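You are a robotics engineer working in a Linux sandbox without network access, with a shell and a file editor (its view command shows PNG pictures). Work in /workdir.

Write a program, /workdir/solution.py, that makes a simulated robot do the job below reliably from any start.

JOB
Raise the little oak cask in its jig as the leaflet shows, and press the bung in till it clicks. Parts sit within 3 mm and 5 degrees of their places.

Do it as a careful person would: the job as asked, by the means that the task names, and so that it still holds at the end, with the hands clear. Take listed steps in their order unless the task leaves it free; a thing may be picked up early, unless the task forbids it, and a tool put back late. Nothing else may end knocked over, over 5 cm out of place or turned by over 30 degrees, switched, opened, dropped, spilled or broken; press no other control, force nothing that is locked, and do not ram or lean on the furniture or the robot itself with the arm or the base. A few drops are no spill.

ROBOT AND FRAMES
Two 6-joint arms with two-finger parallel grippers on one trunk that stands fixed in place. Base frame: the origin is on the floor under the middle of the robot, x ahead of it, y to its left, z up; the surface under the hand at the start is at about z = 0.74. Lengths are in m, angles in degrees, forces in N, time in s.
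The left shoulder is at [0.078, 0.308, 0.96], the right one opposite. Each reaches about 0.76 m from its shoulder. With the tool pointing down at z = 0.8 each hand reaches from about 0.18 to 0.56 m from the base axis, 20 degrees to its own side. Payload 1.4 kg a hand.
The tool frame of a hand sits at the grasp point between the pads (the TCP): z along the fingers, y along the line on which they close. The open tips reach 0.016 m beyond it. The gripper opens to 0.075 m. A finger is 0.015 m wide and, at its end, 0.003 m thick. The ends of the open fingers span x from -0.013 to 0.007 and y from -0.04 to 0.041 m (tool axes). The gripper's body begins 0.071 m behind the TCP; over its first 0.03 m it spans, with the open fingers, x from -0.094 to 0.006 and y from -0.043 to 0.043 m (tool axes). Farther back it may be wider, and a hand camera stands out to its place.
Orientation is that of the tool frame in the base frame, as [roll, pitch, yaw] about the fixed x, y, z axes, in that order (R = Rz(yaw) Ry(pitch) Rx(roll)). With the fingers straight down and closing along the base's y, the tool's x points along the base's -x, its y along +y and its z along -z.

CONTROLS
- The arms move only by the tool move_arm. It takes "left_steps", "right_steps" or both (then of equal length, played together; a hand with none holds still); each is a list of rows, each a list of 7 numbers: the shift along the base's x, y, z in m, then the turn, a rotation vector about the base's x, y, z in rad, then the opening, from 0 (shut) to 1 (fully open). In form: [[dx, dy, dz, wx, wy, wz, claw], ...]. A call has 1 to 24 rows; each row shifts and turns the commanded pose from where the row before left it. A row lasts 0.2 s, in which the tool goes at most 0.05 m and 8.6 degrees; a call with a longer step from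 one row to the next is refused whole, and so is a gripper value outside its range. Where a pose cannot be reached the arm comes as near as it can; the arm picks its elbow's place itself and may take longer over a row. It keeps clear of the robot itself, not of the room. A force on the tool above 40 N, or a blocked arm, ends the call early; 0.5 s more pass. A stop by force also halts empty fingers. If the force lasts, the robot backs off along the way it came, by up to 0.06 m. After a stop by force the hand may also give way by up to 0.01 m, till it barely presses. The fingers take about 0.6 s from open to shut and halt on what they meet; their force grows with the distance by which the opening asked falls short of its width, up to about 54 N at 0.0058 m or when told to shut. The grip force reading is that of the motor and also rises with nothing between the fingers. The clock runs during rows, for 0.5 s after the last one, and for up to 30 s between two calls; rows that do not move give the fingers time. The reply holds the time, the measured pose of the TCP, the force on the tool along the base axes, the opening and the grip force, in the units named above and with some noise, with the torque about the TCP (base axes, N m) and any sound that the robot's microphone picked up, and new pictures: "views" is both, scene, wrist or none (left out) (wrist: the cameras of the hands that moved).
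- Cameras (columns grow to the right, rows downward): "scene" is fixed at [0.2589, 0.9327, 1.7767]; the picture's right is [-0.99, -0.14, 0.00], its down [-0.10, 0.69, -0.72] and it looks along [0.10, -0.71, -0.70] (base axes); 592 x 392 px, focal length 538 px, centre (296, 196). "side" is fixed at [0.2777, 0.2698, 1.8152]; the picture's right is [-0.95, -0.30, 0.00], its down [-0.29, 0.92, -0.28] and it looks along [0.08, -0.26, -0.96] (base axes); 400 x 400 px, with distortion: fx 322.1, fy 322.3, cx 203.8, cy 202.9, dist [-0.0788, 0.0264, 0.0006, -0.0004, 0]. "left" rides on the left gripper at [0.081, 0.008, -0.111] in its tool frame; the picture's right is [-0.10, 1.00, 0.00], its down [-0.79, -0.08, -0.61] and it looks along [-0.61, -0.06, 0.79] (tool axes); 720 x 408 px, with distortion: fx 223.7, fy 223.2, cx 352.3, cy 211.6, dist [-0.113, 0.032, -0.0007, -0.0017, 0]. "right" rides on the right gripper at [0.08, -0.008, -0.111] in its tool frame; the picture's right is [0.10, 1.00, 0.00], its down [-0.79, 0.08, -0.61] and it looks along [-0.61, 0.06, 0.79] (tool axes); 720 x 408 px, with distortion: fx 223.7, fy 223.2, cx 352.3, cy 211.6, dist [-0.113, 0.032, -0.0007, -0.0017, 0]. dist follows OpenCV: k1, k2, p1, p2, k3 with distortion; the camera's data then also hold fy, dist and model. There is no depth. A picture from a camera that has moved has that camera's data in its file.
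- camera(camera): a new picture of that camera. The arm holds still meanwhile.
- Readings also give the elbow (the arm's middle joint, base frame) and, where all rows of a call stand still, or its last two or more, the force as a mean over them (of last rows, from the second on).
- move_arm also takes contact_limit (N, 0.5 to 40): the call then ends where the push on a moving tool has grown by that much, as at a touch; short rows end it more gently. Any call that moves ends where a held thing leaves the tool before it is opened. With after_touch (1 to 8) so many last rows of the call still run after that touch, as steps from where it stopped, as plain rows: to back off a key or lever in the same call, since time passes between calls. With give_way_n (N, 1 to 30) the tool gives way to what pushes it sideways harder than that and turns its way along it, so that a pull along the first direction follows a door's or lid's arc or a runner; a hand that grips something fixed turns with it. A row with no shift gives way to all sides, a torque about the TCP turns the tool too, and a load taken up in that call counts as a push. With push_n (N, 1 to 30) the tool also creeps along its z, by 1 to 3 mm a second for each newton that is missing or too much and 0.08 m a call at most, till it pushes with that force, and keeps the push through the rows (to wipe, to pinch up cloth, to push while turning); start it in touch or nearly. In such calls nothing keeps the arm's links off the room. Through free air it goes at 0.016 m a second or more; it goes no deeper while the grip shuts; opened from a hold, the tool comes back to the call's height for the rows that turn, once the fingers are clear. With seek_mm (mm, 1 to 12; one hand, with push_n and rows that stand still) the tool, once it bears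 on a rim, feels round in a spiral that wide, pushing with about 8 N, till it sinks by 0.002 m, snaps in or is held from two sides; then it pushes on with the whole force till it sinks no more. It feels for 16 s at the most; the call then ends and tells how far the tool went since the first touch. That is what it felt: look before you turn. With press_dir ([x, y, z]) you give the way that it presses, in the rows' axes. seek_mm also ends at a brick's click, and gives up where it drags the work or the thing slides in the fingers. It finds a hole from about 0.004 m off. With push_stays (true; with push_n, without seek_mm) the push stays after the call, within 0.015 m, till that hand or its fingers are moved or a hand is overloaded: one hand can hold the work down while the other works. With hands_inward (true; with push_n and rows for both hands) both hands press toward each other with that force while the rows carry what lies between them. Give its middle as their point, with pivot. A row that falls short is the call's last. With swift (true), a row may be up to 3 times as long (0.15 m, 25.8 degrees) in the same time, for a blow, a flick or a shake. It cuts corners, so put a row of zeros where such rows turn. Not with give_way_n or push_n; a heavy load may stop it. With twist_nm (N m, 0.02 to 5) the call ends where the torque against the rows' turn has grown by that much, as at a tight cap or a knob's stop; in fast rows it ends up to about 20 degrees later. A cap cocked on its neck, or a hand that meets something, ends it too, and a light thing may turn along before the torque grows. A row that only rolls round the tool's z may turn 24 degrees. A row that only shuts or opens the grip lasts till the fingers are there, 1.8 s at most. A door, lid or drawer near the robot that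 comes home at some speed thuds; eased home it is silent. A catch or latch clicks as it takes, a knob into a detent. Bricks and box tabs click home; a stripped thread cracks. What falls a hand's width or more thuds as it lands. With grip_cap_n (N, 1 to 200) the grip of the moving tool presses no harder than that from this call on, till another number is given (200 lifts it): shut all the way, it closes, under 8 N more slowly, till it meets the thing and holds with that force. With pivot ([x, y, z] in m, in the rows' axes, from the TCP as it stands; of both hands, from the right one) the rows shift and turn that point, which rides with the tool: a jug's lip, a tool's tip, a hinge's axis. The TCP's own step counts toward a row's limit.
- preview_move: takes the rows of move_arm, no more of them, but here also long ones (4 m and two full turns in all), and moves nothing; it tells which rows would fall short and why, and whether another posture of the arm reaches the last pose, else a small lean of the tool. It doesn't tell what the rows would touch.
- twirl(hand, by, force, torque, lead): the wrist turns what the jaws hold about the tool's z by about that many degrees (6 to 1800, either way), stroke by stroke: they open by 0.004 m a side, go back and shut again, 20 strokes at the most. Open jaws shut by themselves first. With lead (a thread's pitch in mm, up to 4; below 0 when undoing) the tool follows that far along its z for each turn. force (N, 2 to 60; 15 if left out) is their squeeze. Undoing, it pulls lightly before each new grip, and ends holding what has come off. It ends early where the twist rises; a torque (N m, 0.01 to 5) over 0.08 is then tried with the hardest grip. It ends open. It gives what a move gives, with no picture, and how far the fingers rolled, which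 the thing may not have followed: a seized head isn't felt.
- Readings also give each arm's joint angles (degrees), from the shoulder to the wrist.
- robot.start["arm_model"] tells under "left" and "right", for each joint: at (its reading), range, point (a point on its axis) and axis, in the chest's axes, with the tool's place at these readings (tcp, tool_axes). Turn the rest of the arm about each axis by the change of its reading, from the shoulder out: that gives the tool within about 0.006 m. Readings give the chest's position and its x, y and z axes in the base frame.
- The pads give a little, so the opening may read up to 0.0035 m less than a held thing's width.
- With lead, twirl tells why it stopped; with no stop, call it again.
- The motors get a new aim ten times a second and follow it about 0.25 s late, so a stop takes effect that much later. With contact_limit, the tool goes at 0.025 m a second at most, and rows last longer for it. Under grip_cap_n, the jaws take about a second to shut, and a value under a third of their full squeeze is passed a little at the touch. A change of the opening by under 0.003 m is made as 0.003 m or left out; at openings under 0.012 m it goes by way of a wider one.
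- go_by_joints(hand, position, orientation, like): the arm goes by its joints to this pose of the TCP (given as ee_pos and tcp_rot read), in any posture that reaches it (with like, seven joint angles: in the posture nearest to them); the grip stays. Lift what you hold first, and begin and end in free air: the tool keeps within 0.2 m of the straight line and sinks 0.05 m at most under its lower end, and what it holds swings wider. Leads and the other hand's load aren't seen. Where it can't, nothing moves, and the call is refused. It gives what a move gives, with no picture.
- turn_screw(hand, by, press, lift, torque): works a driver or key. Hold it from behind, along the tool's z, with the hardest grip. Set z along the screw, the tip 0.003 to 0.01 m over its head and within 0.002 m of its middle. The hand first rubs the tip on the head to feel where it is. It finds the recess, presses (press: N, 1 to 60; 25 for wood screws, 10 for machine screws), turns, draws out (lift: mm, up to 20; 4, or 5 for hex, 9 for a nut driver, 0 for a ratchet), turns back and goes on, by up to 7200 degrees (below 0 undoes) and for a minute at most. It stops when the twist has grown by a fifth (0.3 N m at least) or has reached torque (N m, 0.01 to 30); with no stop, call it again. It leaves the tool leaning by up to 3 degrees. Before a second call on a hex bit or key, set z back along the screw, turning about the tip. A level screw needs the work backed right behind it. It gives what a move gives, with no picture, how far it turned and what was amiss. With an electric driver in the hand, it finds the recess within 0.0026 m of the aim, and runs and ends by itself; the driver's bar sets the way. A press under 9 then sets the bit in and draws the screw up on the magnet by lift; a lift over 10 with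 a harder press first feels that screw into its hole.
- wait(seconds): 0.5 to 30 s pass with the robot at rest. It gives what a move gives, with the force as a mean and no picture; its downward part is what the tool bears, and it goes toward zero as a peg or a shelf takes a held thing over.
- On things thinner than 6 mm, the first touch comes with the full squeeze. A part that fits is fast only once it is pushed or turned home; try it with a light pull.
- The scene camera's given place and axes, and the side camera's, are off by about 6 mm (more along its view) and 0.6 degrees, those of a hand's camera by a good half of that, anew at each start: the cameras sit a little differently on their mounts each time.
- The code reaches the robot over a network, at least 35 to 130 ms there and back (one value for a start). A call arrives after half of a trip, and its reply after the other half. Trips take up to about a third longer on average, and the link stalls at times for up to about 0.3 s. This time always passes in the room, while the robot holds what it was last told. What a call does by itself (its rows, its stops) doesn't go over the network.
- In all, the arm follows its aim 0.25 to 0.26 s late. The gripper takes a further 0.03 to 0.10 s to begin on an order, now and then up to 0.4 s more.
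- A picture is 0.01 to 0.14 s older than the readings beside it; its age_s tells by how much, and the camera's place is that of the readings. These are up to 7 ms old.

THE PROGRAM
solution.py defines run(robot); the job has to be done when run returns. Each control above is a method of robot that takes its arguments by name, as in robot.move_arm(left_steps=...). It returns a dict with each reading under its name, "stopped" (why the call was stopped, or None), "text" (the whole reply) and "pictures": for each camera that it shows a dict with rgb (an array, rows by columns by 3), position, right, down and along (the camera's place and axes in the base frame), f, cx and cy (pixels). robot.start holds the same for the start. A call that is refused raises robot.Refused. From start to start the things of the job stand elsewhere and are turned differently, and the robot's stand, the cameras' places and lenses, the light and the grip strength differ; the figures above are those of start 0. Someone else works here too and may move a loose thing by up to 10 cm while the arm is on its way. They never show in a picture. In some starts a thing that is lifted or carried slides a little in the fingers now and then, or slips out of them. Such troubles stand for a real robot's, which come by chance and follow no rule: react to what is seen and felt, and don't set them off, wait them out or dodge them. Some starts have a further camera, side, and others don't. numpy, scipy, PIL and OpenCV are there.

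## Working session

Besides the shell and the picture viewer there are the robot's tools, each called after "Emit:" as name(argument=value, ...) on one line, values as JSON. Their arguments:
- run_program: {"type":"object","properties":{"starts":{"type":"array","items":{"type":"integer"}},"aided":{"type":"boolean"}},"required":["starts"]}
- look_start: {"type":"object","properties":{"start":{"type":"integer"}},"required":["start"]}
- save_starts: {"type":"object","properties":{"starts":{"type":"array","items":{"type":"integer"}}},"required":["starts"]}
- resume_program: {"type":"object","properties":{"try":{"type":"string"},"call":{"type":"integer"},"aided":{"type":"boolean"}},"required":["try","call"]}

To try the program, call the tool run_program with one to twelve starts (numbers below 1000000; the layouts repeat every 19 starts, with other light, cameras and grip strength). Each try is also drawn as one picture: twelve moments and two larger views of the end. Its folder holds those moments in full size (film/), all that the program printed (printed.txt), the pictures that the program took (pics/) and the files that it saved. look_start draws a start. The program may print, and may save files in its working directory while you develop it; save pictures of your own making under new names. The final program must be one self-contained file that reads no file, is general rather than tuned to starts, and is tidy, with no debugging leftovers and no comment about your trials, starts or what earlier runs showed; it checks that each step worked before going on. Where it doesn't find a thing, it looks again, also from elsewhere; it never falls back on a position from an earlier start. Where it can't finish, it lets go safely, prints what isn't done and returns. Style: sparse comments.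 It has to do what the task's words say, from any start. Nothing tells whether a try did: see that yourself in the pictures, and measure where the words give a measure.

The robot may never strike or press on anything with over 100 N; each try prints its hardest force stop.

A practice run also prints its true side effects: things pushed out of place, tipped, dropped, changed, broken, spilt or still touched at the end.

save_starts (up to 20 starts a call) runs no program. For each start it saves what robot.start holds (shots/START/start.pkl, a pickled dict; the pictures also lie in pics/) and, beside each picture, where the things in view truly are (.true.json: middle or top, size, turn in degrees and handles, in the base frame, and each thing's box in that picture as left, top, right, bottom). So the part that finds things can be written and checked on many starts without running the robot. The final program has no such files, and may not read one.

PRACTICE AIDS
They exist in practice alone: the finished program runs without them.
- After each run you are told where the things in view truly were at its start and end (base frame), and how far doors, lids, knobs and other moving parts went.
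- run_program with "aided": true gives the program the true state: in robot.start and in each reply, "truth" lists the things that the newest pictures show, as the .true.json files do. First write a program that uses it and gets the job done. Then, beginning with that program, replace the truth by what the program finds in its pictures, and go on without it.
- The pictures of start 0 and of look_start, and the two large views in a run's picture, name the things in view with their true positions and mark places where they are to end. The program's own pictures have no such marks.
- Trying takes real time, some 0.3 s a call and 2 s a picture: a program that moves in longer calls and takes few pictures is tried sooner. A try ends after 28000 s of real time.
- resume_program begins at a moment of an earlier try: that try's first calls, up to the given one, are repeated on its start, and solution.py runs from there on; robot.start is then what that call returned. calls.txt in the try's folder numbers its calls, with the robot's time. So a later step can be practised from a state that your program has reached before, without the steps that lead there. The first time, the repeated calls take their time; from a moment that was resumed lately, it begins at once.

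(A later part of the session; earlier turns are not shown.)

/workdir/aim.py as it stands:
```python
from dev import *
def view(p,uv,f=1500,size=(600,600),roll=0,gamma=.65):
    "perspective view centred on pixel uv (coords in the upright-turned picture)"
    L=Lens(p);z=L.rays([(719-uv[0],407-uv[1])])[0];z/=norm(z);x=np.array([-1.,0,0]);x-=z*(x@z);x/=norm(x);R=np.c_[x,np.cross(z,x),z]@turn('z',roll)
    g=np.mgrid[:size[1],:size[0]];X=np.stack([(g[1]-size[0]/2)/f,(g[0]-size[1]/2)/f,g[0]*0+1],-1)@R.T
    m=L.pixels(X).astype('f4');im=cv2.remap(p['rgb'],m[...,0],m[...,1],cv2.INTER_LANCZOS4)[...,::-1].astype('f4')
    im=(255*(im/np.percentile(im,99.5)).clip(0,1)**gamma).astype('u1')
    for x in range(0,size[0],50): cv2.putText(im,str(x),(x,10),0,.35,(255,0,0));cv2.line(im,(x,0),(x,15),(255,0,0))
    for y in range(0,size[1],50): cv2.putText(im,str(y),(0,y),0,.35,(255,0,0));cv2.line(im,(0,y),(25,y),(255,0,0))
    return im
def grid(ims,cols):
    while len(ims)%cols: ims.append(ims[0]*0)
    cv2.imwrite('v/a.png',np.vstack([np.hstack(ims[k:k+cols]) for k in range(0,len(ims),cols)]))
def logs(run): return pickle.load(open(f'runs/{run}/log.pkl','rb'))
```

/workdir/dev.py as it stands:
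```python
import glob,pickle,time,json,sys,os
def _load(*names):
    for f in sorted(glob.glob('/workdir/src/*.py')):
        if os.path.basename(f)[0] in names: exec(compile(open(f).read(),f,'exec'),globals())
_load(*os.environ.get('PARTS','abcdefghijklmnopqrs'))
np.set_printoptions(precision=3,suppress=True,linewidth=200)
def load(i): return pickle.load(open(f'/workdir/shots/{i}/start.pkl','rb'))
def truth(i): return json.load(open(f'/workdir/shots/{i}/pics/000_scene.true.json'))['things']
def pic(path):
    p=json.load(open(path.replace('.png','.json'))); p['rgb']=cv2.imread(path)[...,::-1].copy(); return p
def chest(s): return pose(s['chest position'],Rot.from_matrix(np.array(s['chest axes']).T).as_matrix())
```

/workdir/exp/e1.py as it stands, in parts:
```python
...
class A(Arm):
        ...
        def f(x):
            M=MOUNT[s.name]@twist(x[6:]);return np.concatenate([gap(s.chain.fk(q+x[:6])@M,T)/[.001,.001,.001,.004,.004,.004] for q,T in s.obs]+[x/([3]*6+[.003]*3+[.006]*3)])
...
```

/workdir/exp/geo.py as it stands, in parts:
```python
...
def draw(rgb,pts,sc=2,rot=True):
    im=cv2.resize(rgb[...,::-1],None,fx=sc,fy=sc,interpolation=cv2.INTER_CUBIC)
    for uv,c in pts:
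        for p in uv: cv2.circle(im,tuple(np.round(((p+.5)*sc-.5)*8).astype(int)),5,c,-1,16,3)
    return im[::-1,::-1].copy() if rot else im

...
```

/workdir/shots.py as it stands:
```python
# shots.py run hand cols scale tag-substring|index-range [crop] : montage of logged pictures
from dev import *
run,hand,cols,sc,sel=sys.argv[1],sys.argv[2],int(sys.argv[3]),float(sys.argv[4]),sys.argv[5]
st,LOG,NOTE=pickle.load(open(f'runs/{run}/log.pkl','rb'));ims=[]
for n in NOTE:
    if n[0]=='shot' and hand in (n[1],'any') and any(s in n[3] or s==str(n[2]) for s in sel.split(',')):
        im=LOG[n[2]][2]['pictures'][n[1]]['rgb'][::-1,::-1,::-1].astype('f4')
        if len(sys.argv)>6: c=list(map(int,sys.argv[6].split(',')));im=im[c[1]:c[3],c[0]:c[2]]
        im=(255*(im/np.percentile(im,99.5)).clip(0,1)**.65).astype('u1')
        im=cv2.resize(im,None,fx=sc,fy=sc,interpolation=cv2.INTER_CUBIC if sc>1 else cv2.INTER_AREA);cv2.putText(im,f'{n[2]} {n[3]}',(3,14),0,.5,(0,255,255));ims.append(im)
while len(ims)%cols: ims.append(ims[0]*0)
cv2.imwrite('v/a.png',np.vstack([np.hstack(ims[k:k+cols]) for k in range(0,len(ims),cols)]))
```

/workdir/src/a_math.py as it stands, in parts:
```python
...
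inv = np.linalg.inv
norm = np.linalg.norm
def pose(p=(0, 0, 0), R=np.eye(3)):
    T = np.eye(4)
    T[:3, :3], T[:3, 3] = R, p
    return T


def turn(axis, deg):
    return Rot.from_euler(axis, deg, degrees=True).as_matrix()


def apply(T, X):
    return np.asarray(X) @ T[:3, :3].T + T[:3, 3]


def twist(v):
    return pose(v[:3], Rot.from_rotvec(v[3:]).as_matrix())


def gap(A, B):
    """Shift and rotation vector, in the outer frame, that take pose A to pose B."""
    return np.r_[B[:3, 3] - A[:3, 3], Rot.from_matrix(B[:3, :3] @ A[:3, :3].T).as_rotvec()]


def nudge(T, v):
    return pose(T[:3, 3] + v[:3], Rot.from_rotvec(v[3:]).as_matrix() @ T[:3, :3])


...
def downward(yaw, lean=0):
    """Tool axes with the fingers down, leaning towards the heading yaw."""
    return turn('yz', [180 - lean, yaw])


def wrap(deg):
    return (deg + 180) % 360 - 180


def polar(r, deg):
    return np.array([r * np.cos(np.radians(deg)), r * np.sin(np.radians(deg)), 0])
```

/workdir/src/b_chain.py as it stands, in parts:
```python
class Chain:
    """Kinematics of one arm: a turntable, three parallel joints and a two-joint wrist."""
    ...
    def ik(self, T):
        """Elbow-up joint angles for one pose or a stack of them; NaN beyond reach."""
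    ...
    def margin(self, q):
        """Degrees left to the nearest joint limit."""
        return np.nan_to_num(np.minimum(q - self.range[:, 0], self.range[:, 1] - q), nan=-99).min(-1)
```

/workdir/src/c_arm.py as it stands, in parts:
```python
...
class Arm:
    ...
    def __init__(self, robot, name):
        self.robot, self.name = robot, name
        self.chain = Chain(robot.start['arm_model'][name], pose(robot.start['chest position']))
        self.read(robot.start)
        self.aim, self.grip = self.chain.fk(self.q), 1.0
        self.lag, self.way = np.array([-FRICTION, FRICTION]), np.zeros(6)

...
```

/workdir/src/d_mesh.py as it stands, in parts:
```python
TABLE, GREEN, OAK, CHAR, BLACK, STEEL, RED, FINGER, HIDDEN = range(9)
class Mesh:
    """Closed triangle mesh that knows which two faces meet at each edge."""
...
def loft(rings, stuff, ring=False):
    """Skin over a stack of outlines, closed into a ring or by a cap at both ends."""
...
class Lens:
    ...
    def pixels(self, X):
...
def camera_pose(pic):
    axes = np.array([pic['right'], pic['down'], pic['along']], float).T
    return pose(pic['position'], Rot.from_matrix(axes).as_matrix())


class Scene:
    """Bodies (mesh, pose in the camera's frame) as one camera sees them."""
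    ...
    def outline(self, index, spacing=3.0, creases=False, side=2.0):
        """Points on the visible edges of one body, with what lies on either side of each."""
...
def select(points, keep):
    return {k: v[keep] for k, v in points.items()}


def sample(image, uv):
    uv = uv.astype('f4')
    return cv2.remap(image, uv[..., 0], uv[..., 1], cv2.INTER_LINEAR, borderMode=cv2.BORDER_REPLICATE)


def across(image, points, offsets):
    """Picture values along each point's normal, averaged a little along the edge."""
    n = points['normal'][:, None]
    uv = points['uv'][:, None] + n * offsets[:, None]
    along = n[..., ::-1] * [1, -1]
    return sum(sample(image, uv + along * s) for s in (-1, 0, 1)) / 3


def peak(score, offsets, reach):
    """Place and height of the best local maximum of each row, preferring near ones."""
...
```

View /workdir/v/a.png

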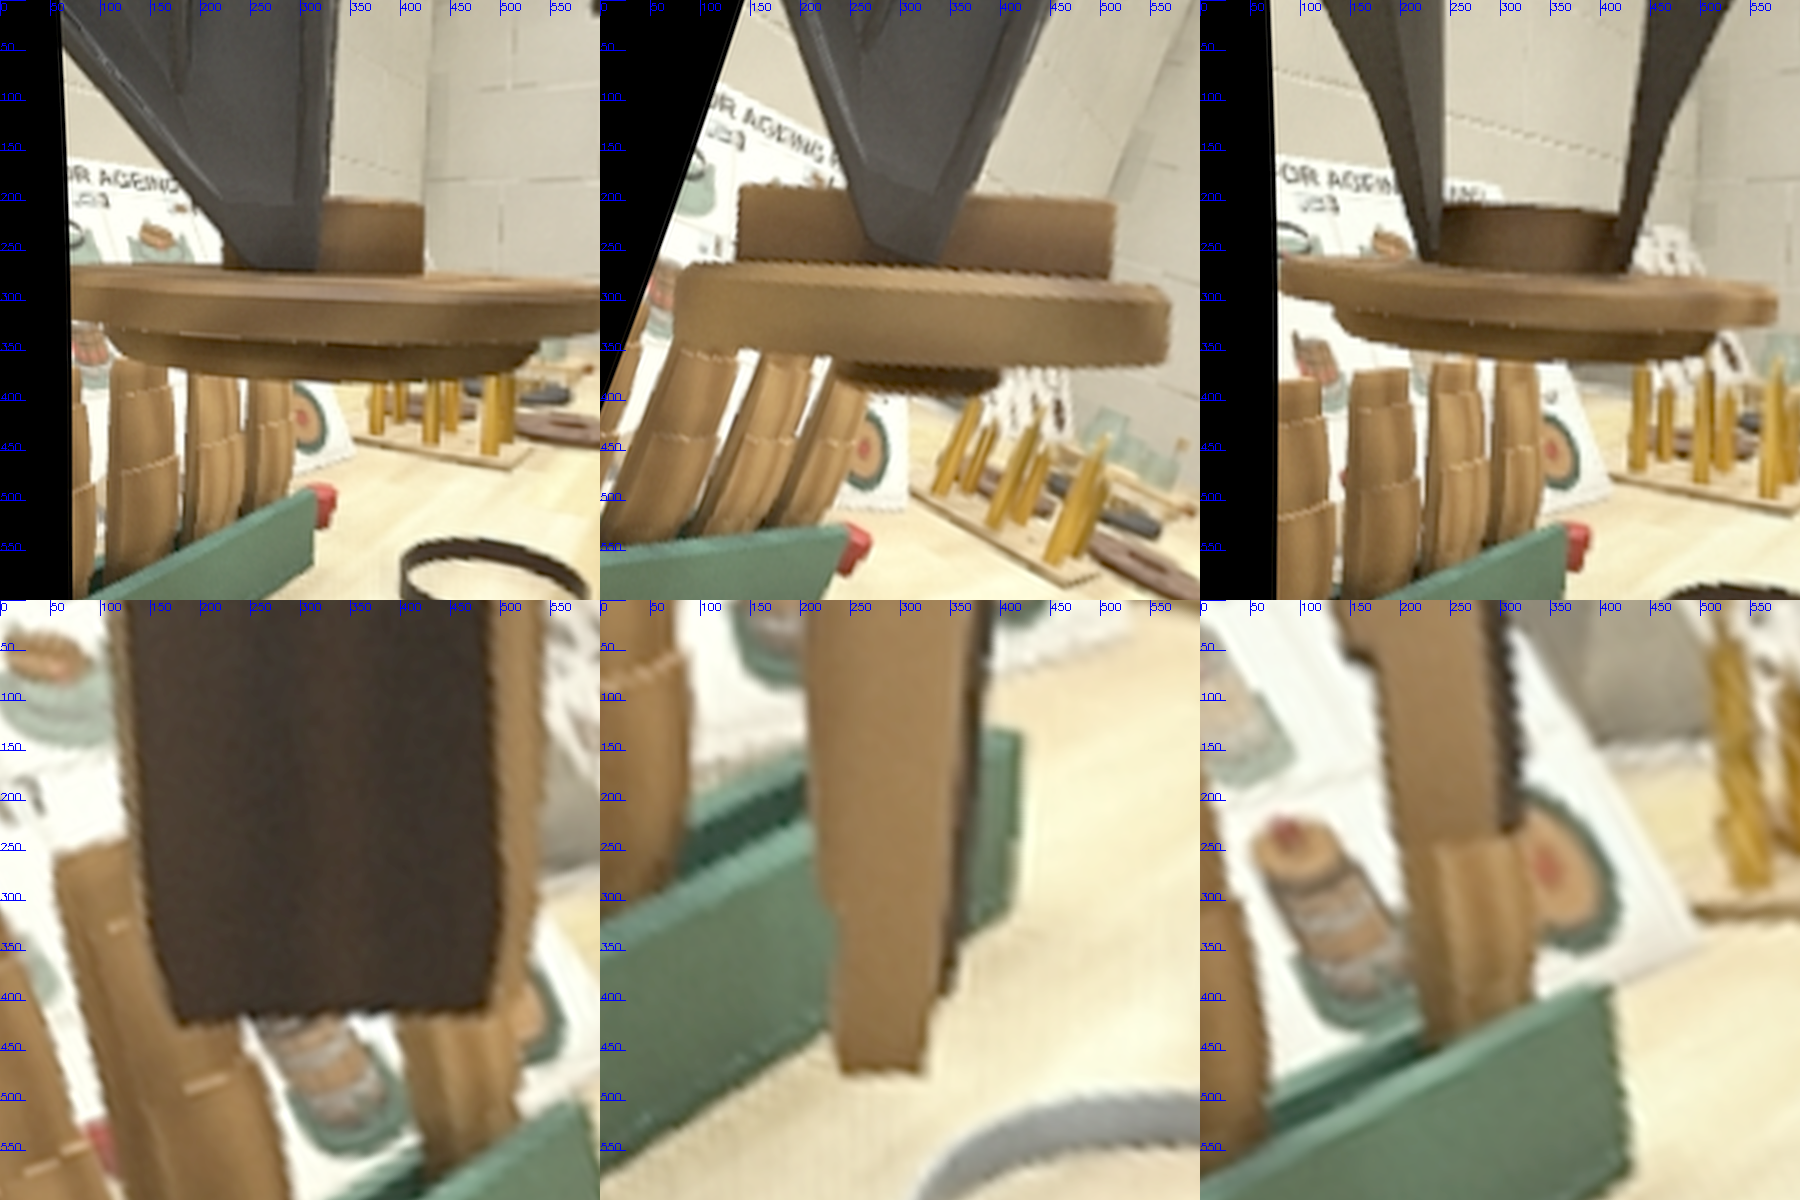

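```bash
cd /workdir
python3 shots.py 008_start7 right 4 1.35 shut,30,75,held,lifted,air,'at b' 200,30,550,380
```

```text
(no output)
```

View /workdir/v/a.png

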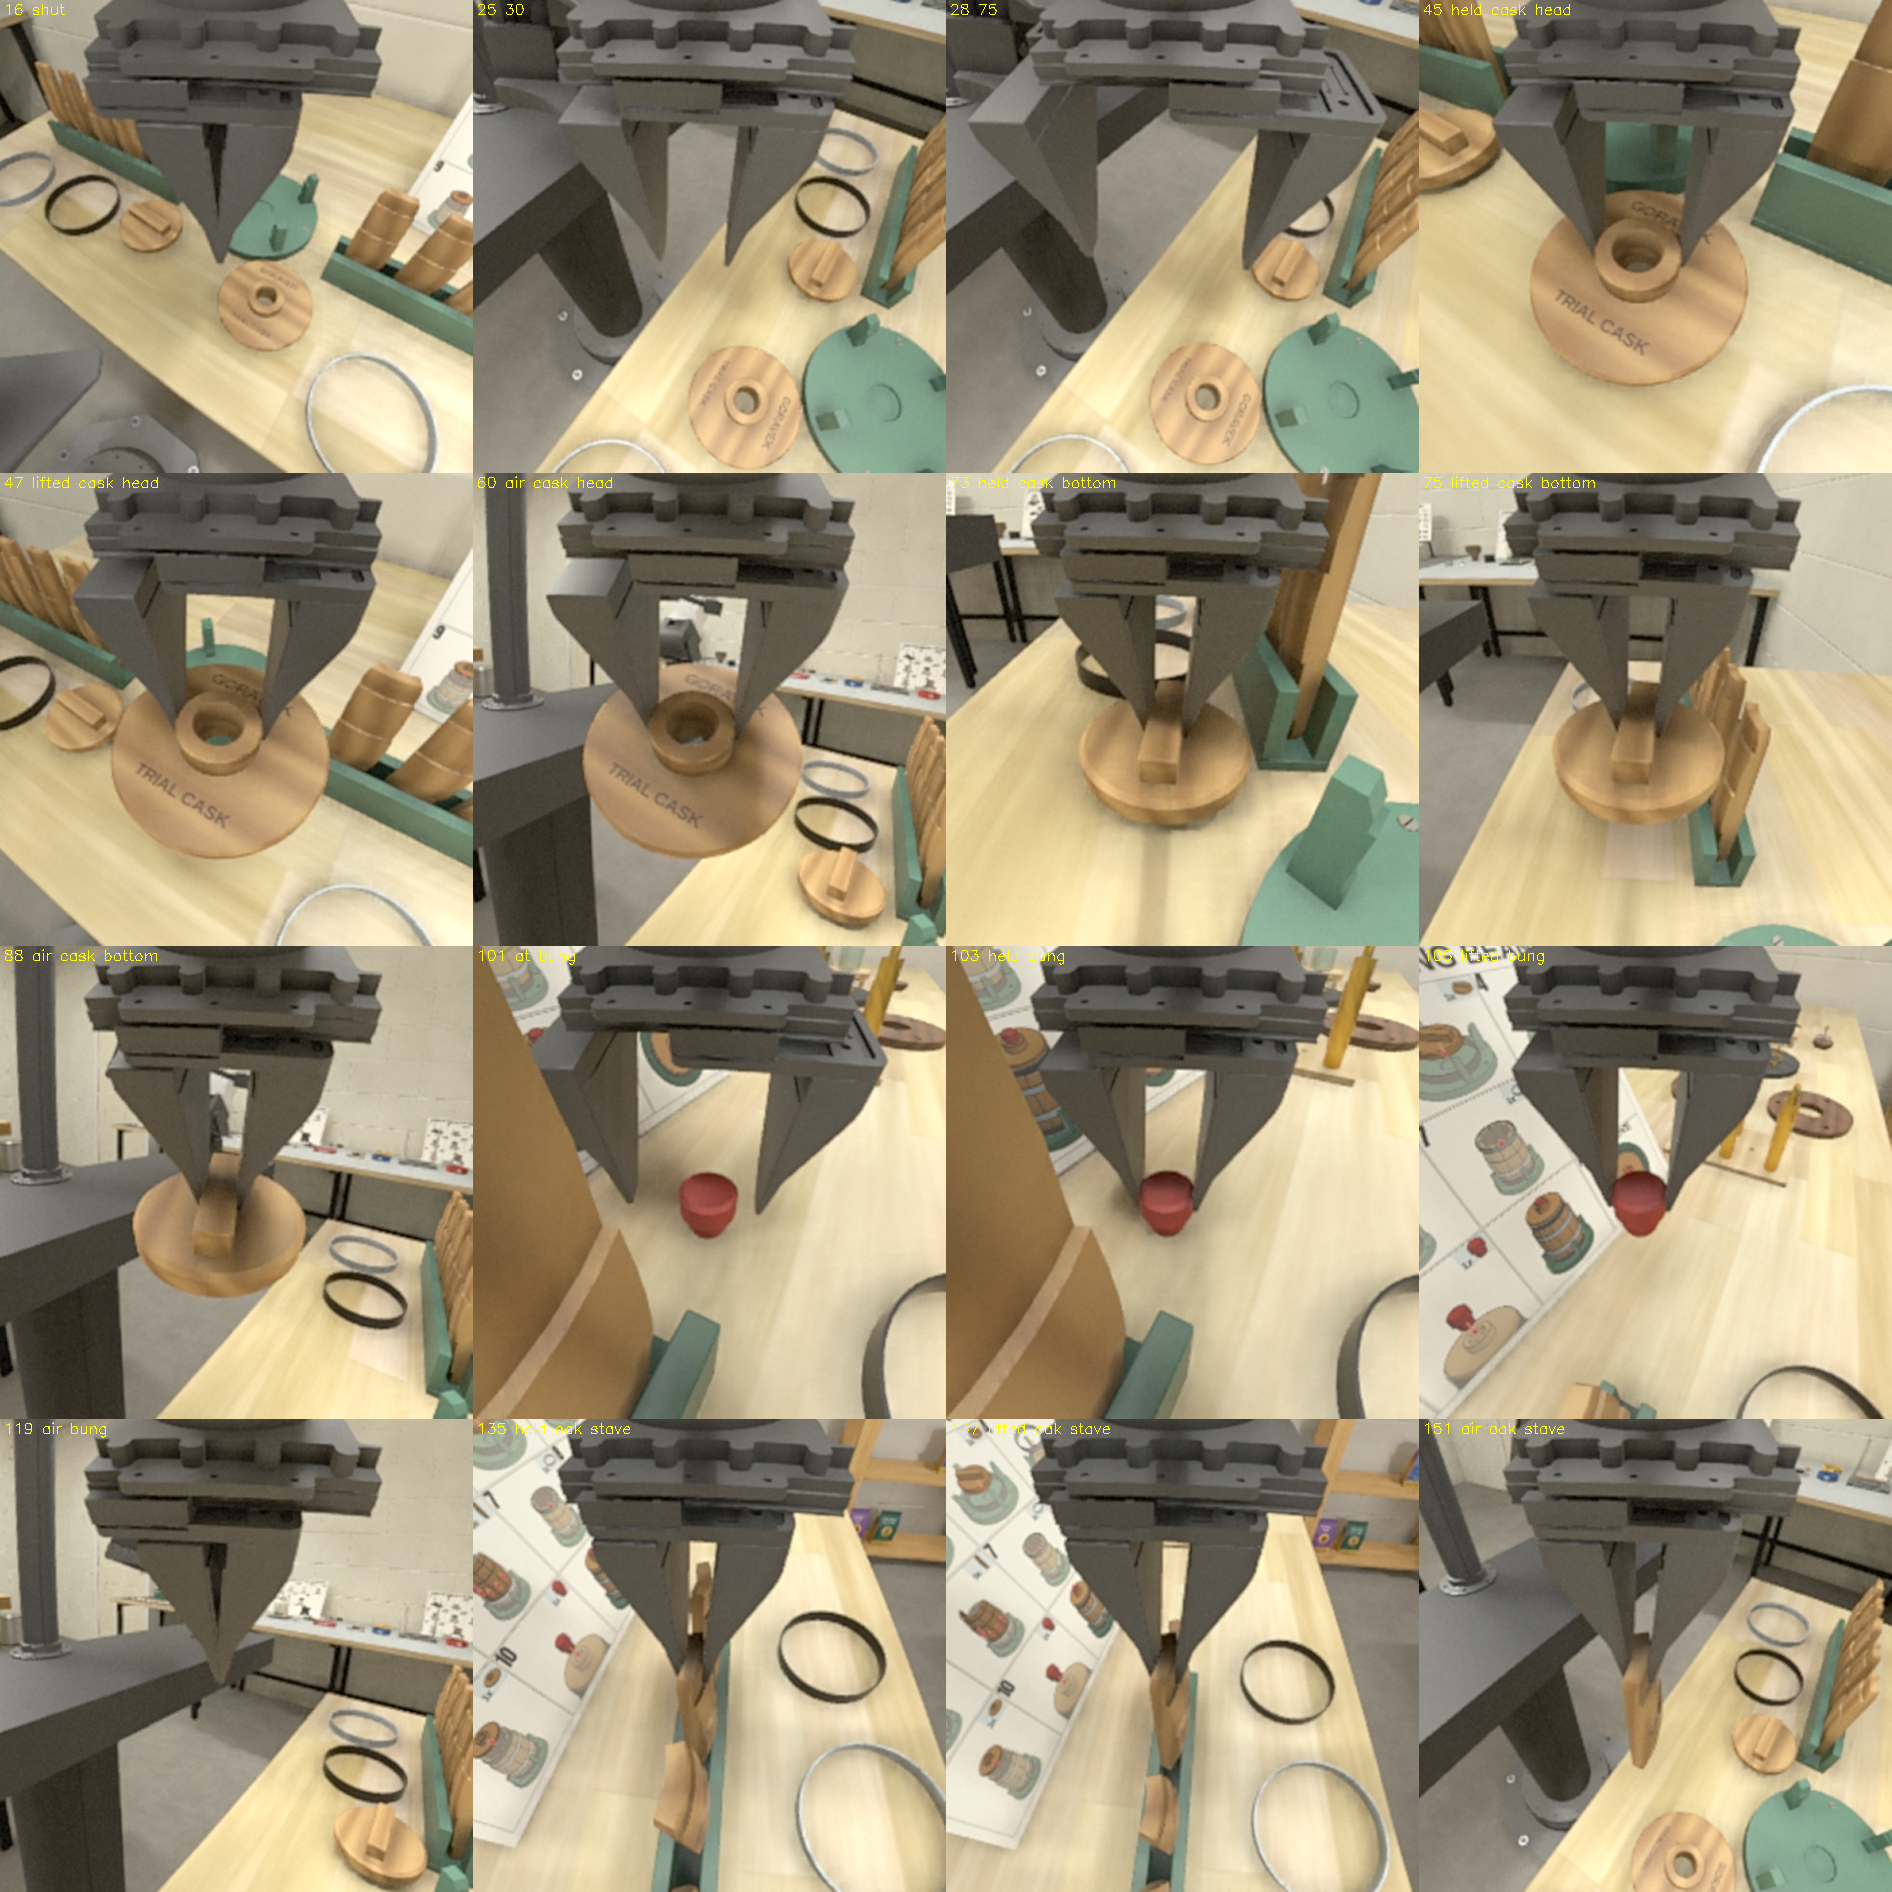

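```bash
cd /workdir && cat > t1.py <<'E'
from dev import *
s=load(7);C={h:Chain(s['arm_model'][h],pose(s['chest position'])) for h in('left','right')}
J=np.array([.5405,-.05,.7555])
def slack(c,T):
    # how much farther out (mm) the pose could be
    u=T[:3,3]-c.point[0];u[2]=0;u/=norm(u);d=np.arange(-80,121,2)
    Ts=np.repeat(T[None],len(d),0);Ts[:,:3,3]+=d[:,None]*u/1000;q=c.ik(Ts);ok=(c.margin(q)>2)&(q[:,2]>22)
    return d[ok].max() if ok.any() else -99
leans=[-20,-10,0,10,20,30,40]
print('lean',leans)
for th in [-60,-20,20,60,100,140,180,220,260]:
  for h,c in C.items():
    for sg in (1,-1):
        p=J+polar(.047,th)+[0,0,.137]
        lo=[slack(c,pose(p,downward(th+90*sg,l))) for l in leans];hi=[slack(c,pose(p+[0,0,.055],downward(th+90*sg,l))) for l in leans]
        if max(lo)>-20: print(th,h,'yaw',wrap(th+90*sg),'pickyaw',-90*sg,lo,hi)
for y in [.092,.148,.204,.26,.316,-.192,-.248,-.304,-.36]:
  for h,c in C.items():
    for yaw in (90,-90):
        p=np.array([.503,y,.885]);lo=[slack(c,pose(p,downward(yaw,l))) for l in leans];hi=[slack(c,pose(p+[0,0,.05],downward(yaw,l))) for l in leans]
        if max(lo)>-10: print('rack',y,h,yaw,hi)
E
python3 t1.py | sed 's/np.int64//g;s/[()]//g'
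```

```text
lean [-20, -10, 0, 10, 20, 30, 40]
-60 right yaw 30 pickyaw -90 [-99, -99, -99, -44, -2, 44, 88] [-99, -99, -99, -72, -24, 22, 68]
-20 right yaw 70 pickyaw -90 [-99, -99, -99, -72, -42, -12, 18] [-99, -99, -99, -99, -66, -36, -2]
20 left yaw -70 pickyaw 90 [-99, -99, -99, -99, -99, -50, -16] [-99, -99, -99, -99, -99, -74, -36]
60 left yaw -30 pickyaw 90 [-99, -99, -99, -99, -46, -2, 42] [-99, -99, -99, -99, -70, -24, 22]
60 right yaw 150 pickyaw -90 [-18, -38, -64, -99, -99, -99, -99] [-40, -70, -99, -99, -99, -99, -99]
60 right yaw -30 pickyaw 90 [-99, -99, -99, -80, -60, -38, -16] [-99, -99, -99, -99, -99, -62, -38]
100 left yaw 10 pickyaw 90 [-99, -99, -99, -60, -28, 4, 36] [-99, -99, -99, -99, -52, -18, 16]
100 right yaw 10 pickyaw 90 [-99, -99, -99, -56, -16, 26, 66] [-99, -99, -99, -99, -40, 4, 46]
140 right yaw 50 pickyaw 90 [-99, -99, -70, -24, 18, 60, 102] [-99, -99, -99, -52, -6, 38, 82]
180 left yaw -90 pickyaw -90 [-99, -99, -99, -56, -28, -2, 26] [-99, -99, -99, -99, -52, -24, 6]
180 right yaw -90 pickyaw -90 [64, 44, 18, -99, -99, -99, -99] [42, 12, -24, -99, -99, -99, -99]
180 right yaw 90 pickyaw 90 [-99, -58, -26, 0, 22, 44, 64] [-99, -99, -68, -34, -4, 20, 42]
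220 left yaw -50 pickyaw -90 [-99, -99, -99, -99, -40, 4, 48] [-99, -99, -99, -99, -64, -18, 28]
220 right yaw -50 pickyaw -90 [-46, -26, -10, 2, 14, 24, 30] [-99, -72, -52, -36, -22, -10, -2]
220 right yaw 130 pickyaw 90 [30, 22, 10, -6, -26, -54, -99] [-2, -14, -32, -52, -99, -99, -99]
260 left yaw -10 pickyaw -90 [-99, -99, -99, -99, -78, -38, 0] [-99, -99, -99, -99, -99, -62, -20]
260 right yaw -10 pickyaw -90 [-99, -99, -54, -14, 24, 60, 98] [-99, -99, -99, -42, 0, 38, 78]
rack 0.092 left 90 [46, 24, -4, -40, -99, -99, -99]
rack 0.092 left -90 [-99, -74, -42, -14, 10, 30, 48]
rack 0.092 right 90 [-99, -99, -99, -99, -80, -50, -18]
rack 0.148 left 90 [50, 34, 12, -16, -52, -99, -99]
rack 0.148 left -90 [-72, -42, -18, 4, 22, 40, 54]
rack 0.204 left 90 [46, 36, 22, 4, -20, -56, -99]
rack 0.204 left -90 [-36, -14, 2, 16, 28, 38, 44]
rack 0.26 left 90 [32, 30, 24, 16, 4, -16, -50]
rack 0.26 left -90 [-2, 8, 16, 22, 24, 24, 18]
rack 0.316 left 90 [10, 16, 20, 22, 20, 14, 2]
rack 0.316 left -90 [22, 24, 24, 20, 12, -2, -26]
rack -0.192 right 90 [-42, -20, 0, 14, 28, 38, 48]
rack -0.192 right -90 [48, 36, 20, 0, -26, -66, -99]
rack -0.248 right 90 [-10, 4, 14, 22, 26, 28, 26]
rack -0.248 right -90 [36, 32, 24, 14, 0, -24, -64]
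rack -0.304 right 90 [18, 22, 22, 20, 16, 6, -14]
rack -0.304 right -90 [14, 20, 22, 22, 18, 8, -8]
rack -0.36 right 90 [38, 32, 24, 12, -4, -28, -74]
rack -0.36 right -90 [-14, 2, 12, 20, 26, 30, 30]
```

```bash
cd /workdir && cat > t1.py <<'E'
from dev import *
s=load(7);C={h:Chain(s['arm_model'][h],pose(s['chest position'])) for h in('left','right')}
J=np.array([.5405,-.05,.7555])
def slack(c,T):
    u=T[:3,3]-c.point[0];u[2]=0;u/=norm(u);d=np.arange(-90,121,2)
    Ts=np.repeat(T[None],len(d),0);Ts[:,:3,3]+=d[:,None]*u/1000;q=c.ik(Ts);ok=(c.margin(q)>2)&(q[:,2]>22)
    return int(d[ok].max()) if ok.any() else -99
leans=list(range(-90,91,10));f=lambda v:''.join('%4d'%x if x>-99 else '   .' for x in v)
print(' '*26,f(leans))
for th in [-60,-20,20,60,100]:
  for h,c in C.items():
    for sg in (1,-1):
        p=J+polar(.047,th)+[0,0,.137]
        lo=[slack(c,pose(p,downward(th+90*sg,l))) for l in leans];hi=[slack(c,pose(p+[0,0,.055],downward(th+90*sg,l))) for l in leans]
        if max(lo)>-20: print('%4d %5s yaw%5d pick%4d'%(th,h,wrap(th+90*sg),-90*sg),f(lo));print(' '*27+f(hi))
for y in [.092,.148,.204,.26,.316,-.192,-.248,-.304,-.36]:
  for h,c in C.items():
    for yaw in (90,-90):
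        p=np.array([.503,y,.885]);lo=[slack(c,pose(p,downward(yaw,l))) for l in leans];hi=[slack(c,pose(p+[0,0,.05],downward(yaw,l))) for l in leans]
        if max(lo)>-10: print('rack %6.3f %5s pick%4d'%(y,h,yaw),f(lo))
E
python3 t1.py
```

```text
                            -90 -80 -70 -60 -50 -40 -30 -20 -10   0  10  20  30  40  50  60  70  80  90
 -60  left yaw   30 pick -90    .   .   .   .   .   .   .   .   .   .   .   .   . -90 -76 -64 -48 -22  12
                              .   .   .   .   .   .   .   .   .   .   .   .   .   .   . -82 -64 -34  12
 -60 right yaw   30 pick -90    .   .   .   .   .   .   .   .   .   . -44  -2  44  88 120 120 120 120 120
                              .   .   .   .   .   .   .   .   .   . -72 -24  22  68 112 120 120 120 120
 -20 right yaw   70 pick -90    .   .   .   .   .   .   .   .   .   . -72 -42 -12  18  50  78 106 120 120
                              .   .   .   .   .   .   .   .   .   .   . -66 -36  -2  30  64  94 120 120
  20  left yaw  -70 pick  90    .   .   .   .   .   .   .   .   .   .   . -86 -50 -16  20  52  80 100 108
                              .   .   .   .   .   .   .   .   .   .   .   . -74 -36   2  38  68  94 108
  60  left yaw  -30 pick  90    .   .   .   .   .   .   .   .   .   . -90 -46  -2  42  84 120 120 120 120
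                              .   .   .   .   .   .   .   .   .   .   . -70 -24  22  68 108 120 120 120
  60 right yaw  150 pick -90    .   .   .  -8  30  16   0 -18 -38 -64   .   .   .   .   .   .   .   .   .
                              .   .   .  -8  18   0 -18 -40 -70   .   .   .   .   .   .   .   .   .   .
  60 right yaw  -30 pick  90    .   .   .   .   .   .   .   .   .   . -80 -60 -38 -16   4  26  50  76  92
                              .   .   .   .   .   .   .   .   .   .   . -86 -62 -38 -16   8  36  68  90
 100  left yaw   10 pick  90    .   .   .   .   .   .   .   .   .   . -60 -28   4  36  70 100 120 120 120
                              .   .   .   .   .   .   .   .   .   . -90 -52 -18  16  50  86 116 120 120
 100 right yaw   10 pick  90    .   .   .   .   .   .   .   .   .   . -56 -16  26  66 106 120 120 120 120
                              .   .   .   .   .   .   .   .   .   . -84 -40   4  46  88 120 120 120 120
rack  0.092  left pick  90    .   2 120 112 102  92  80  66  50  30   2   .   .   .   .   .   .   .   .
rack  0.092  left pick -90    .   .   .   .   .   .   . -66 -34  -8  14  32  50  66  84 100 120 120 120
rack  0.092 right pick  90    .   .   .   .   .   .   .   .   .   . -88 -58 -30   0  28  56  82 104 112
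rack  0.148  left pick  90    . 108 102  98  94  90  82  74  62  46  26  -2   .   .   .   .   .   .   .
rack  0.148  left pick -90    .   .   .   .   .   . -60 -28  -4  18  34  50  62  74  84  92 102 116   .
rack  0.148 right pick  90    .   .   .   .   .   .   .   .   .   .   .   . -64 -32  -2  28  54  76  84
rack  0.204  left pick  90    .   .  58  74  78  80  78  72  66  56  42  24   0   .   .   .   .   .   .
rack  0.204  left pick -90    .   .   .   .   . -50 -18   6  22  36  48  58  66  72  76  74  62   .   .
rack  0.204 right pick  90    .   .   .   .   .   .   .   .   .   .   .   .   . -68 -36  -4  22  42  50
rack  0.260  left pick  90    .   . -54  18  42  54  60  62  62  58  54  44  30   8   .   .   .   .   .
rack  0.260  left pick -90    .   .   .   . -34  -2  20  34  44  50  56  58  58  56  46  18   .   .   .
rack  0.260 right pick  90    .   .   .   .   .   .   .   .   .   .   .   .   .   . -72 -40 -14   6  14
rack  0.316  left pick  90    .   .   . -60 -10  18  34  44  50  54  56  56  52  44  26   .   .   .   .
rack  0.316  left pick -90    .   .   . -14  22  40  50  56  58  58  56  50  42  26  -6   .   .   .   .
rack -0.192  left pick -90    .   .   .   .   .   .   .   .   .   .   .   .   . -60 -28   2  30  50  58
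rack -0.192 right pick  90    .   .   .   .   . -60 -26  -2  18  34  46  58  66  72  78  80  76   .   .
rack -0.192 right pick -90    . -26  72  80  82  82  80  74  66  54  40  20  -8   .   .   .   .   .   .
rack -0.248  left pick -90    .   .   .   .   .   .   .   .   .   .   .   .   .   . -64 -32  -6  14  22
rack -0.248 right pick  90    .   .   .   . -48 -12  12  28  40  48  54  60  62  60  54  34   .   .   .
rack -0.248 right pick -90    .   . -28  32  52  60  64  66  64  58  52  40  24  -2   .   .   .   .   .
rack -0.304 right pick  90    .   .   . -32  10  32  44  52  56  56  56  52  46  32   6   .   .   .   .
rack -0.304 right pick -90    .   .   . -44   2  26  40  48  54  56  56  54  48  38  14   .   .   .   .
rack -0.360 right pick  90    .   . -10  42  58  66  68  66  64  58  50  38  20  -8   .   .   .   .   .
rack -0.360 right pick -90    .   .   .   . -56 -18   6  24  36  46  54  60  62  64  58  44   .   .   .
```

```bash
cd /workdir
cat > t1.py <<'E'
from dev import *
for h in('left','right'):
    M=[]
    for i in range(19):
        s=load(i);M.append(gap(pose(),inv(pose(s[h+'_ee_pos'],turn('xyz',s[h+'_tcp_rot'])))@camera_pose(s['pictures'][h])))
    M=np.array(M);print(h,M.mean(0).round(5).tolist(),M.std(0)*1000,[load(i)[h+'_width'] for i in range(19)])
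from aim import *
st,LOG,NOTE=logs('008_start7');P=lambda i,h='left':LOG[i][2]['pictures'][h]
grid([view(P(13),(330,300),520,roll=-90),view(P(18),(270,340),600,roll=-90),view(P(24),(330,300),620,roll=-80),view(P(36),(290,290),700,roll=-80),view(P(11),(330,300),600,roll=-90),view(P(16,'right'),(365,170),900,gamma=.5)],3)
E
python3 t1.py
```

```text
left [0.08024, 0.00784, -0.11043, -0.49683, -0.54741, 1.60148] [0.61  0.522 0.198 1.241 1.126 1.163] [0.075, 0.075, 0.075, 0.075, 0.075, 0.075, 0.075, 0.075, 0.075, 0.0751, 0.0751, 0.075, 0.0751, 0.075, 0.075, 0.0749, 0.075, 0.075, 0.075]
right [0.08033, -0.0077, -0.11149, -0.53384, -0.48395, 1.41544] [0.46  0.373 0.241 0.877 1.036 1.127] [0.075, 0.075, 0.075, 0.075, 0.075, 0.075, 0.075, 0.075, 0.075, 0.0751, 0.0751, 0.075, 0.0751, 0.075, 0.075, 0.0749, 0.075, 0.075, 0.075]
```

View /workdir/v/a.png

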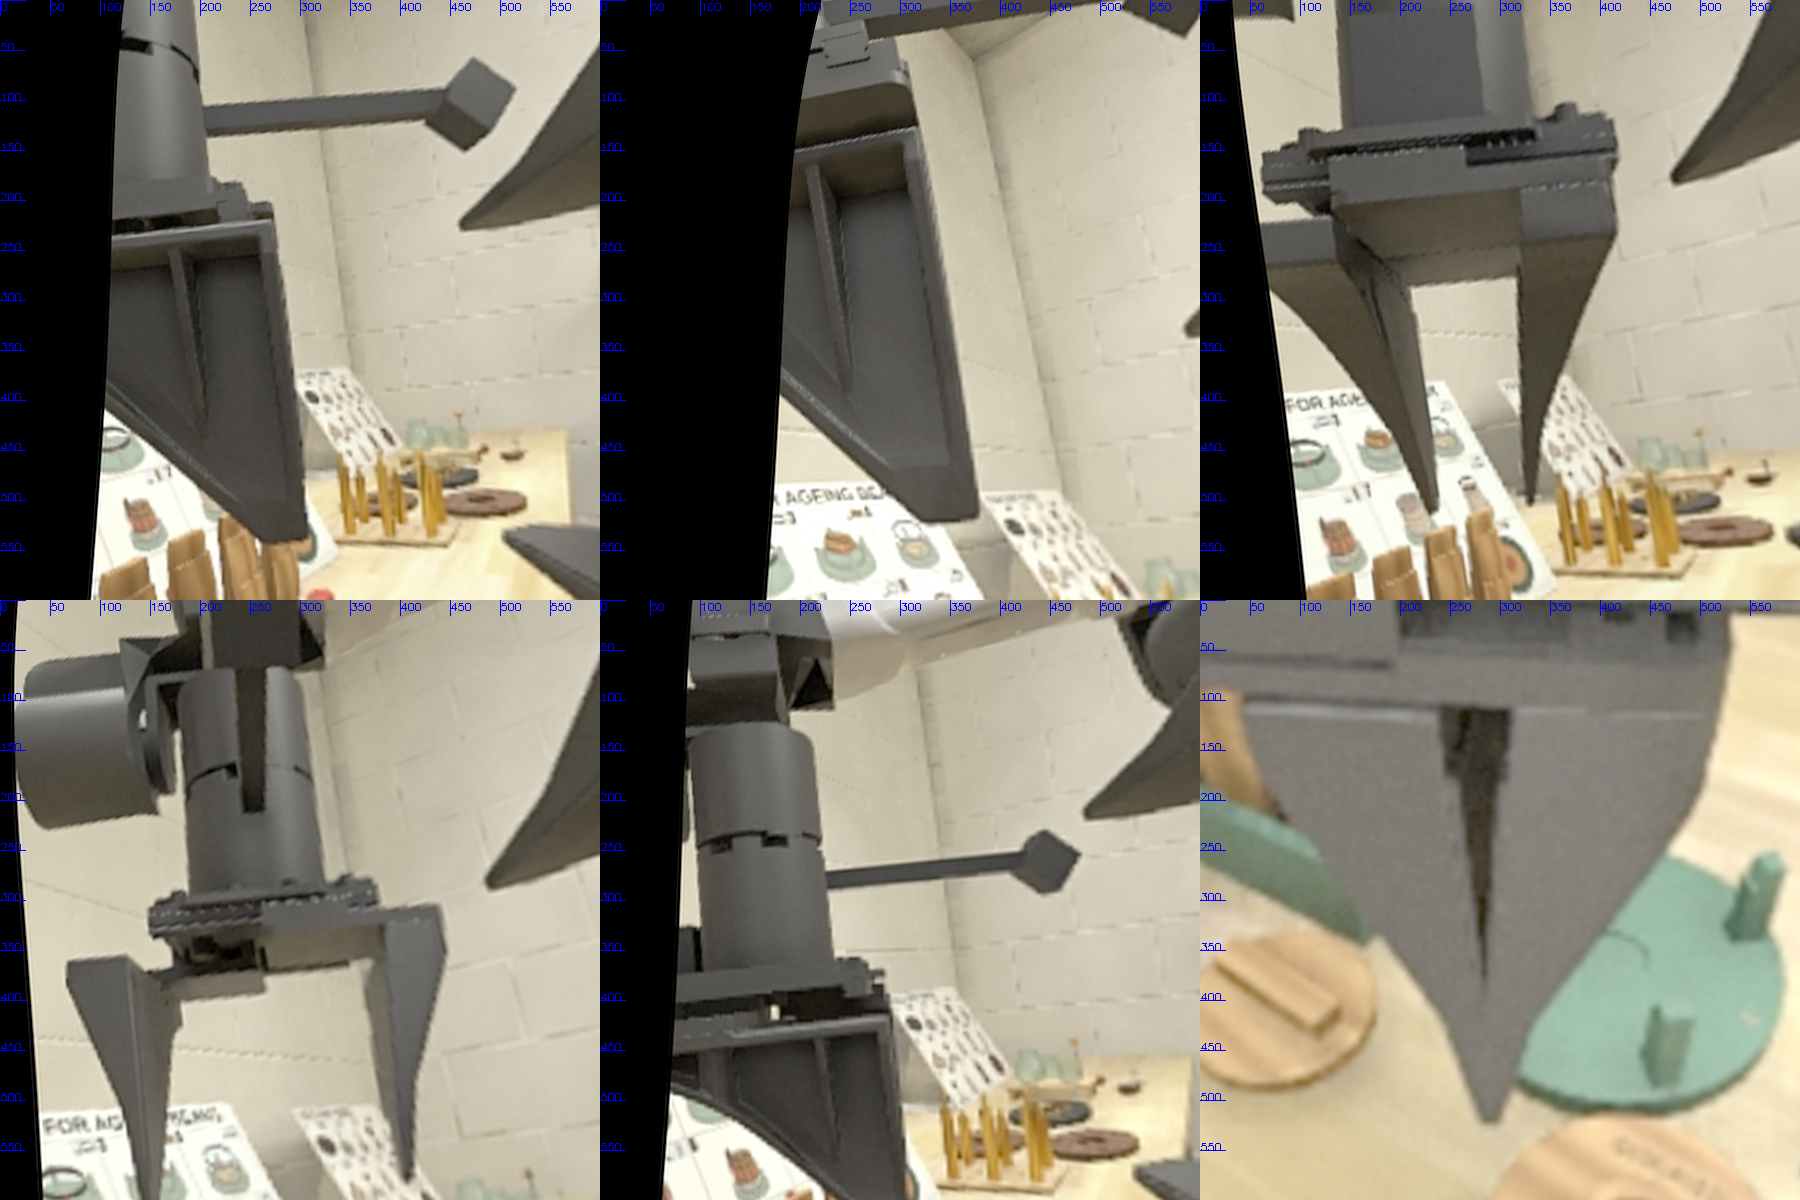

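```bash
cd /workdir && cat > bah.py <<'E'
from aim import *
st,LOG,NOTE=logs('008_start7')
NOM={'left':nudge(pose(),np.array([0.08024,0.00784,-0.11043,-0.49683,-0.54741,1.60148])),'right':nudge(pose(),np.array([0.08033,-0.0077,-0.11149,-0.53384,-0.48395,1.41544]))}
Z=[.016,.004,-.015,-.035,-.057]
P=dict(zt=.016,zb=-.057,xs0=.007,xs1=.007,a0=-.003,a1=-.011,a2=-.028,a3=-.05,a4=-.088,t0=.002,t1=.0045,t2=.011,t3=.02,t4=.03,i0=0,i1=0,i4=0,u=.6)
def finger(P):
    R=[]
    for k,z in enumerate(Z):
        z=P['zt'] if k==0 else P['zb'] if k==4 else z;f=(.016-z)/.073
        xs=P['xs0']+(P['xs1']-P['xs0'])*f;i=P['i0'] if k==0 else P['i1']+(P['i4']-P['i1'])*(k-1)/3;t=P[f't{k}'];a=P[f'a{k}']
        R.append([(a,i,z),(xs,P['i0'],z),(xs,t,z),(a,i+(t-i)*P['u'],z)])
    R.append([(x,y,-.071) for x,y,z in R[-1]])
    return np.array(R)
def hand(P,w):
    R=finger(P)+[0,w/2,0]
    return [loft(R*[1,s,1],FINGER) for s in (1,-1)]
body=Mesh(loft([[(x,y,z) for x,y in [(-.094,-.07),(.012,-.07),(.012,.07),(-.094,.07)]] for z in(-.2,-.06)],HIDDEN))
V=[];poses={};prior={}
tool=lambda r,h:pose(r[h+'_ee_pos'],turn('xyz',r[h+'_tcp_rot']))
for i in range(int(sys.argv[1])):
    if not os.path.exists(f'shots/{i}'): continue
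    s=load(i)
    for h in NOM:
        V.append((f'{h}{i}',s['pictures'][h],.075,None));poses[f'{h}{i}']=NOM[h].copy();prior[f'{h}{i}']=NOM[h]
for n in NOTE:
    if n[0]=='shot' and n[1]=='right' and any(k in n[3] for k in ('pre','shut','30','calib')): V.append(('right7',LOG[n[2]][2]['pictures']['right'],LOG[n[2]][2]['right_width'],None))
for i in (11,13,15,18,22,24,27,36,109,113):
    r=LOG[i][2];V.append((i,r['pictures']['left'],r['right_width'],1));poses[i]=inv(tool(r,'right'))@camera_pose(r['pictures']['left'])
imgs=[cv2.GaussianBlur(np.log(v[1]['rgb'].astype('f4')+10).mean(2),(0,0),.5) for v in V];lin=[cv2.GaussianBlur(v[1]['rgb'].astype('f4').mean(2),(0,0),.5) for v in V]
def scene(v): return Scene(Lens(v[1]),[(Mesh(*hand(P,v[2])),inv(poses[v[0]])),(body,inv(poses[v[0]]))])
def rim(v):
    sc=scene(v);o=sc.outline(0,spacing=2);o=select(o,((o['stuff']==FINGER).sum(1)==1)&(o['X'][:,2]>-.05));o['sg']=np.where(o['stuff'][:,0]==FINGER,1,-1);return sc,o
for v,im in zip(V,imgs):
    if v[3] or v[0]!='right7' or v[2]>.074:
        sc,o=rim(v);n=o['normal']*o['sg'][:,None]*2;R=60 if v[3] else 14
        best=max(((np.minimum(sample(im,(o['uv']+n+[dx,dy])[None])-sample(im,(o['uv']-n+[dx,dy])[None]),.6).sum(),dx,dy) for dx in range(-R,R+1,2) for dy in range(-R,R+1,2)))
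        poses[v[0]]=poses[v[0]]@pose([-best[1]/224*o['depth'].mean(),-best[2]/224*o['depth'].mean(),0])
free=[k for k in P if k not in('zt','xs0','zb')];P0=dict(P)
for reach in [8,6,5,4,3,3,2,2,2]:
    keys=list(poses);N=len(free)+6*len(keys);H=np.zeros((N,N));b=np.zeros(N);rs=[]
    F0=finger(P);dF=[(finger({**P,k:P[k]+1e-5})-F0)/1e-5 for k in free]
    for v,im in zip(V,lin):
        sc,o=rim(v);L=sc.lens;off=np.arange(-reach-1.5,reach+1.6,.5);a=across(im,o,off);d,hh=peak((a[:,3:]-a[:,:-3])*o['sg'][:,None],(off[3:]+off[:-3])/2,reach*.7)
        w=np.clip((hh-5)/20,0,1)/(1+(d/(reach*.3))**2)/4;rs+=list(d[hh>15]);C=inv(poses[v[0]]);Xc=apply(C,o['X'])
        G=np.stack([((L.pixels(Xc+1e-6*e)-o['uv'])*o['normal']).sum(1)/1e-6 for e in np.eye(3)],1);e=sc.bodies[0][0].E[o['edge']]
        J=np.zeros((len(d),N));k=len(free)+6*keys.index(v[0]);J[:,k:k+6]=np.c_[-G,-np.cross(Xc,G)]
        for j,D in enumerate(dF):
            D=np.vstack([(D*[1,s,1]).reshape(-1,3) for s in(1,-1)]);J[:,j]=((D[e[:,0]]*(1-o['t'])+D[e[:,1]]*o['t'])@C[:3,:3].T*G).sum(1)
        H+=J.T@(J*w[:,None]);b+=J.T@(w*d)
    for j,k in enumerate(free): s=.3 if k=='u' else .003;H[j,j]+=1/s**2;b[j]+=(P0[k]-P[k])/s**2
    for j,k in enumerate(keys):
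        j=len(free)+6*j;s=np.array([.003]*3+[.005]*3) if k in prior else np.array([.02]*3+[.05]*3)
        H[j:j+6,j:j+6]+=np.diag(1/s**2)
        if k in prior: b[j:j+6]+=gap(pose(),inv(poses[k])@prior[k])/s**2
    x=np.linalg.solve(H,b)
    for j,k in enumerate(free): P[k]+=x[j]
    for j,k in enumerate(keys): poses[k]=poses[k]@twist(x[len(free)+6*j:][:6])
    print(reach,np.median(np.abs(rs)).round(3),end='; ')
sd=np.sqrt(np.diag(inv(H)));print();print(' '.join(f'{k}={P[k]*1000:.2f}({s*1000:.2f})' for k,s in zip(free,sd)))
for h in NOM:
    D=np.array([gap(NOM[h],poses[k]) for k in prior if k.startswith(h)])*1000;print(h,D.mean(0),D.std(0))
print(gap(NOM['right'],poses['right7'])*1000,gap(NOM['left'],poses['left7'])*1000)
from geo import draw
ims=[]
for v in [V[1],V[4]]+[v for v in V if v[0]=='right7' and v[2]<.04][:2]+[v for v in V if v[0] in(11,18,24,36)]:
    sc,o=rim(v);im=draw((255*(v[1]['rgb']/255)**.6).astype('u1'),[(o['uv'],(0,0,255))],2);c=(([719,407]-o['uv']).mean(0)*2).astype(int)
    ims.append(cv2.getRectSubPix(im,(470,400),tuple(map(float,c))))
grid(ims,4)
E
time python3 bah.py 19
```

```text
8 1.313; 6 0.332; 5 0.232; 4 0.206; 3 0.195; 3 0.187; 2 0.18; 2 0.178; 2 0.172; 
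xs1=7.82(0.40) a0=-3.91(0.47) a1=-14.72(0.48) a2=-32.14(0.52) a3=-49.99(0.78) a4=-80.87(1.92) t0=2.67(0.18) t1=4.49(0.15) t2=8.54(0.20) t3=16.93(0.30) t4=25.49(0.42) i0=0.12(0.11) i1=-0.10(0.13) i4=3.63(0.25) u=574.09(93.94)
left [-0.011 -0.087  0.173 -0.948  0.296  0.156] [2.314 1.437 2.405 2.01  0.77  1.147]
right [ 1.241 -0.486  0.967 -1.876  0.682  1.141] [2.471 2.197 3.689 1.785 1.138 0.894]
[ 0.504 -2.619 -0.518 -3.024  2.104  1.098] [-1.651 -2.005  5.468 -0.214  0.98   0.443]
real	0m9.184s
user	0m13.767s
sys	0m0.508s
```

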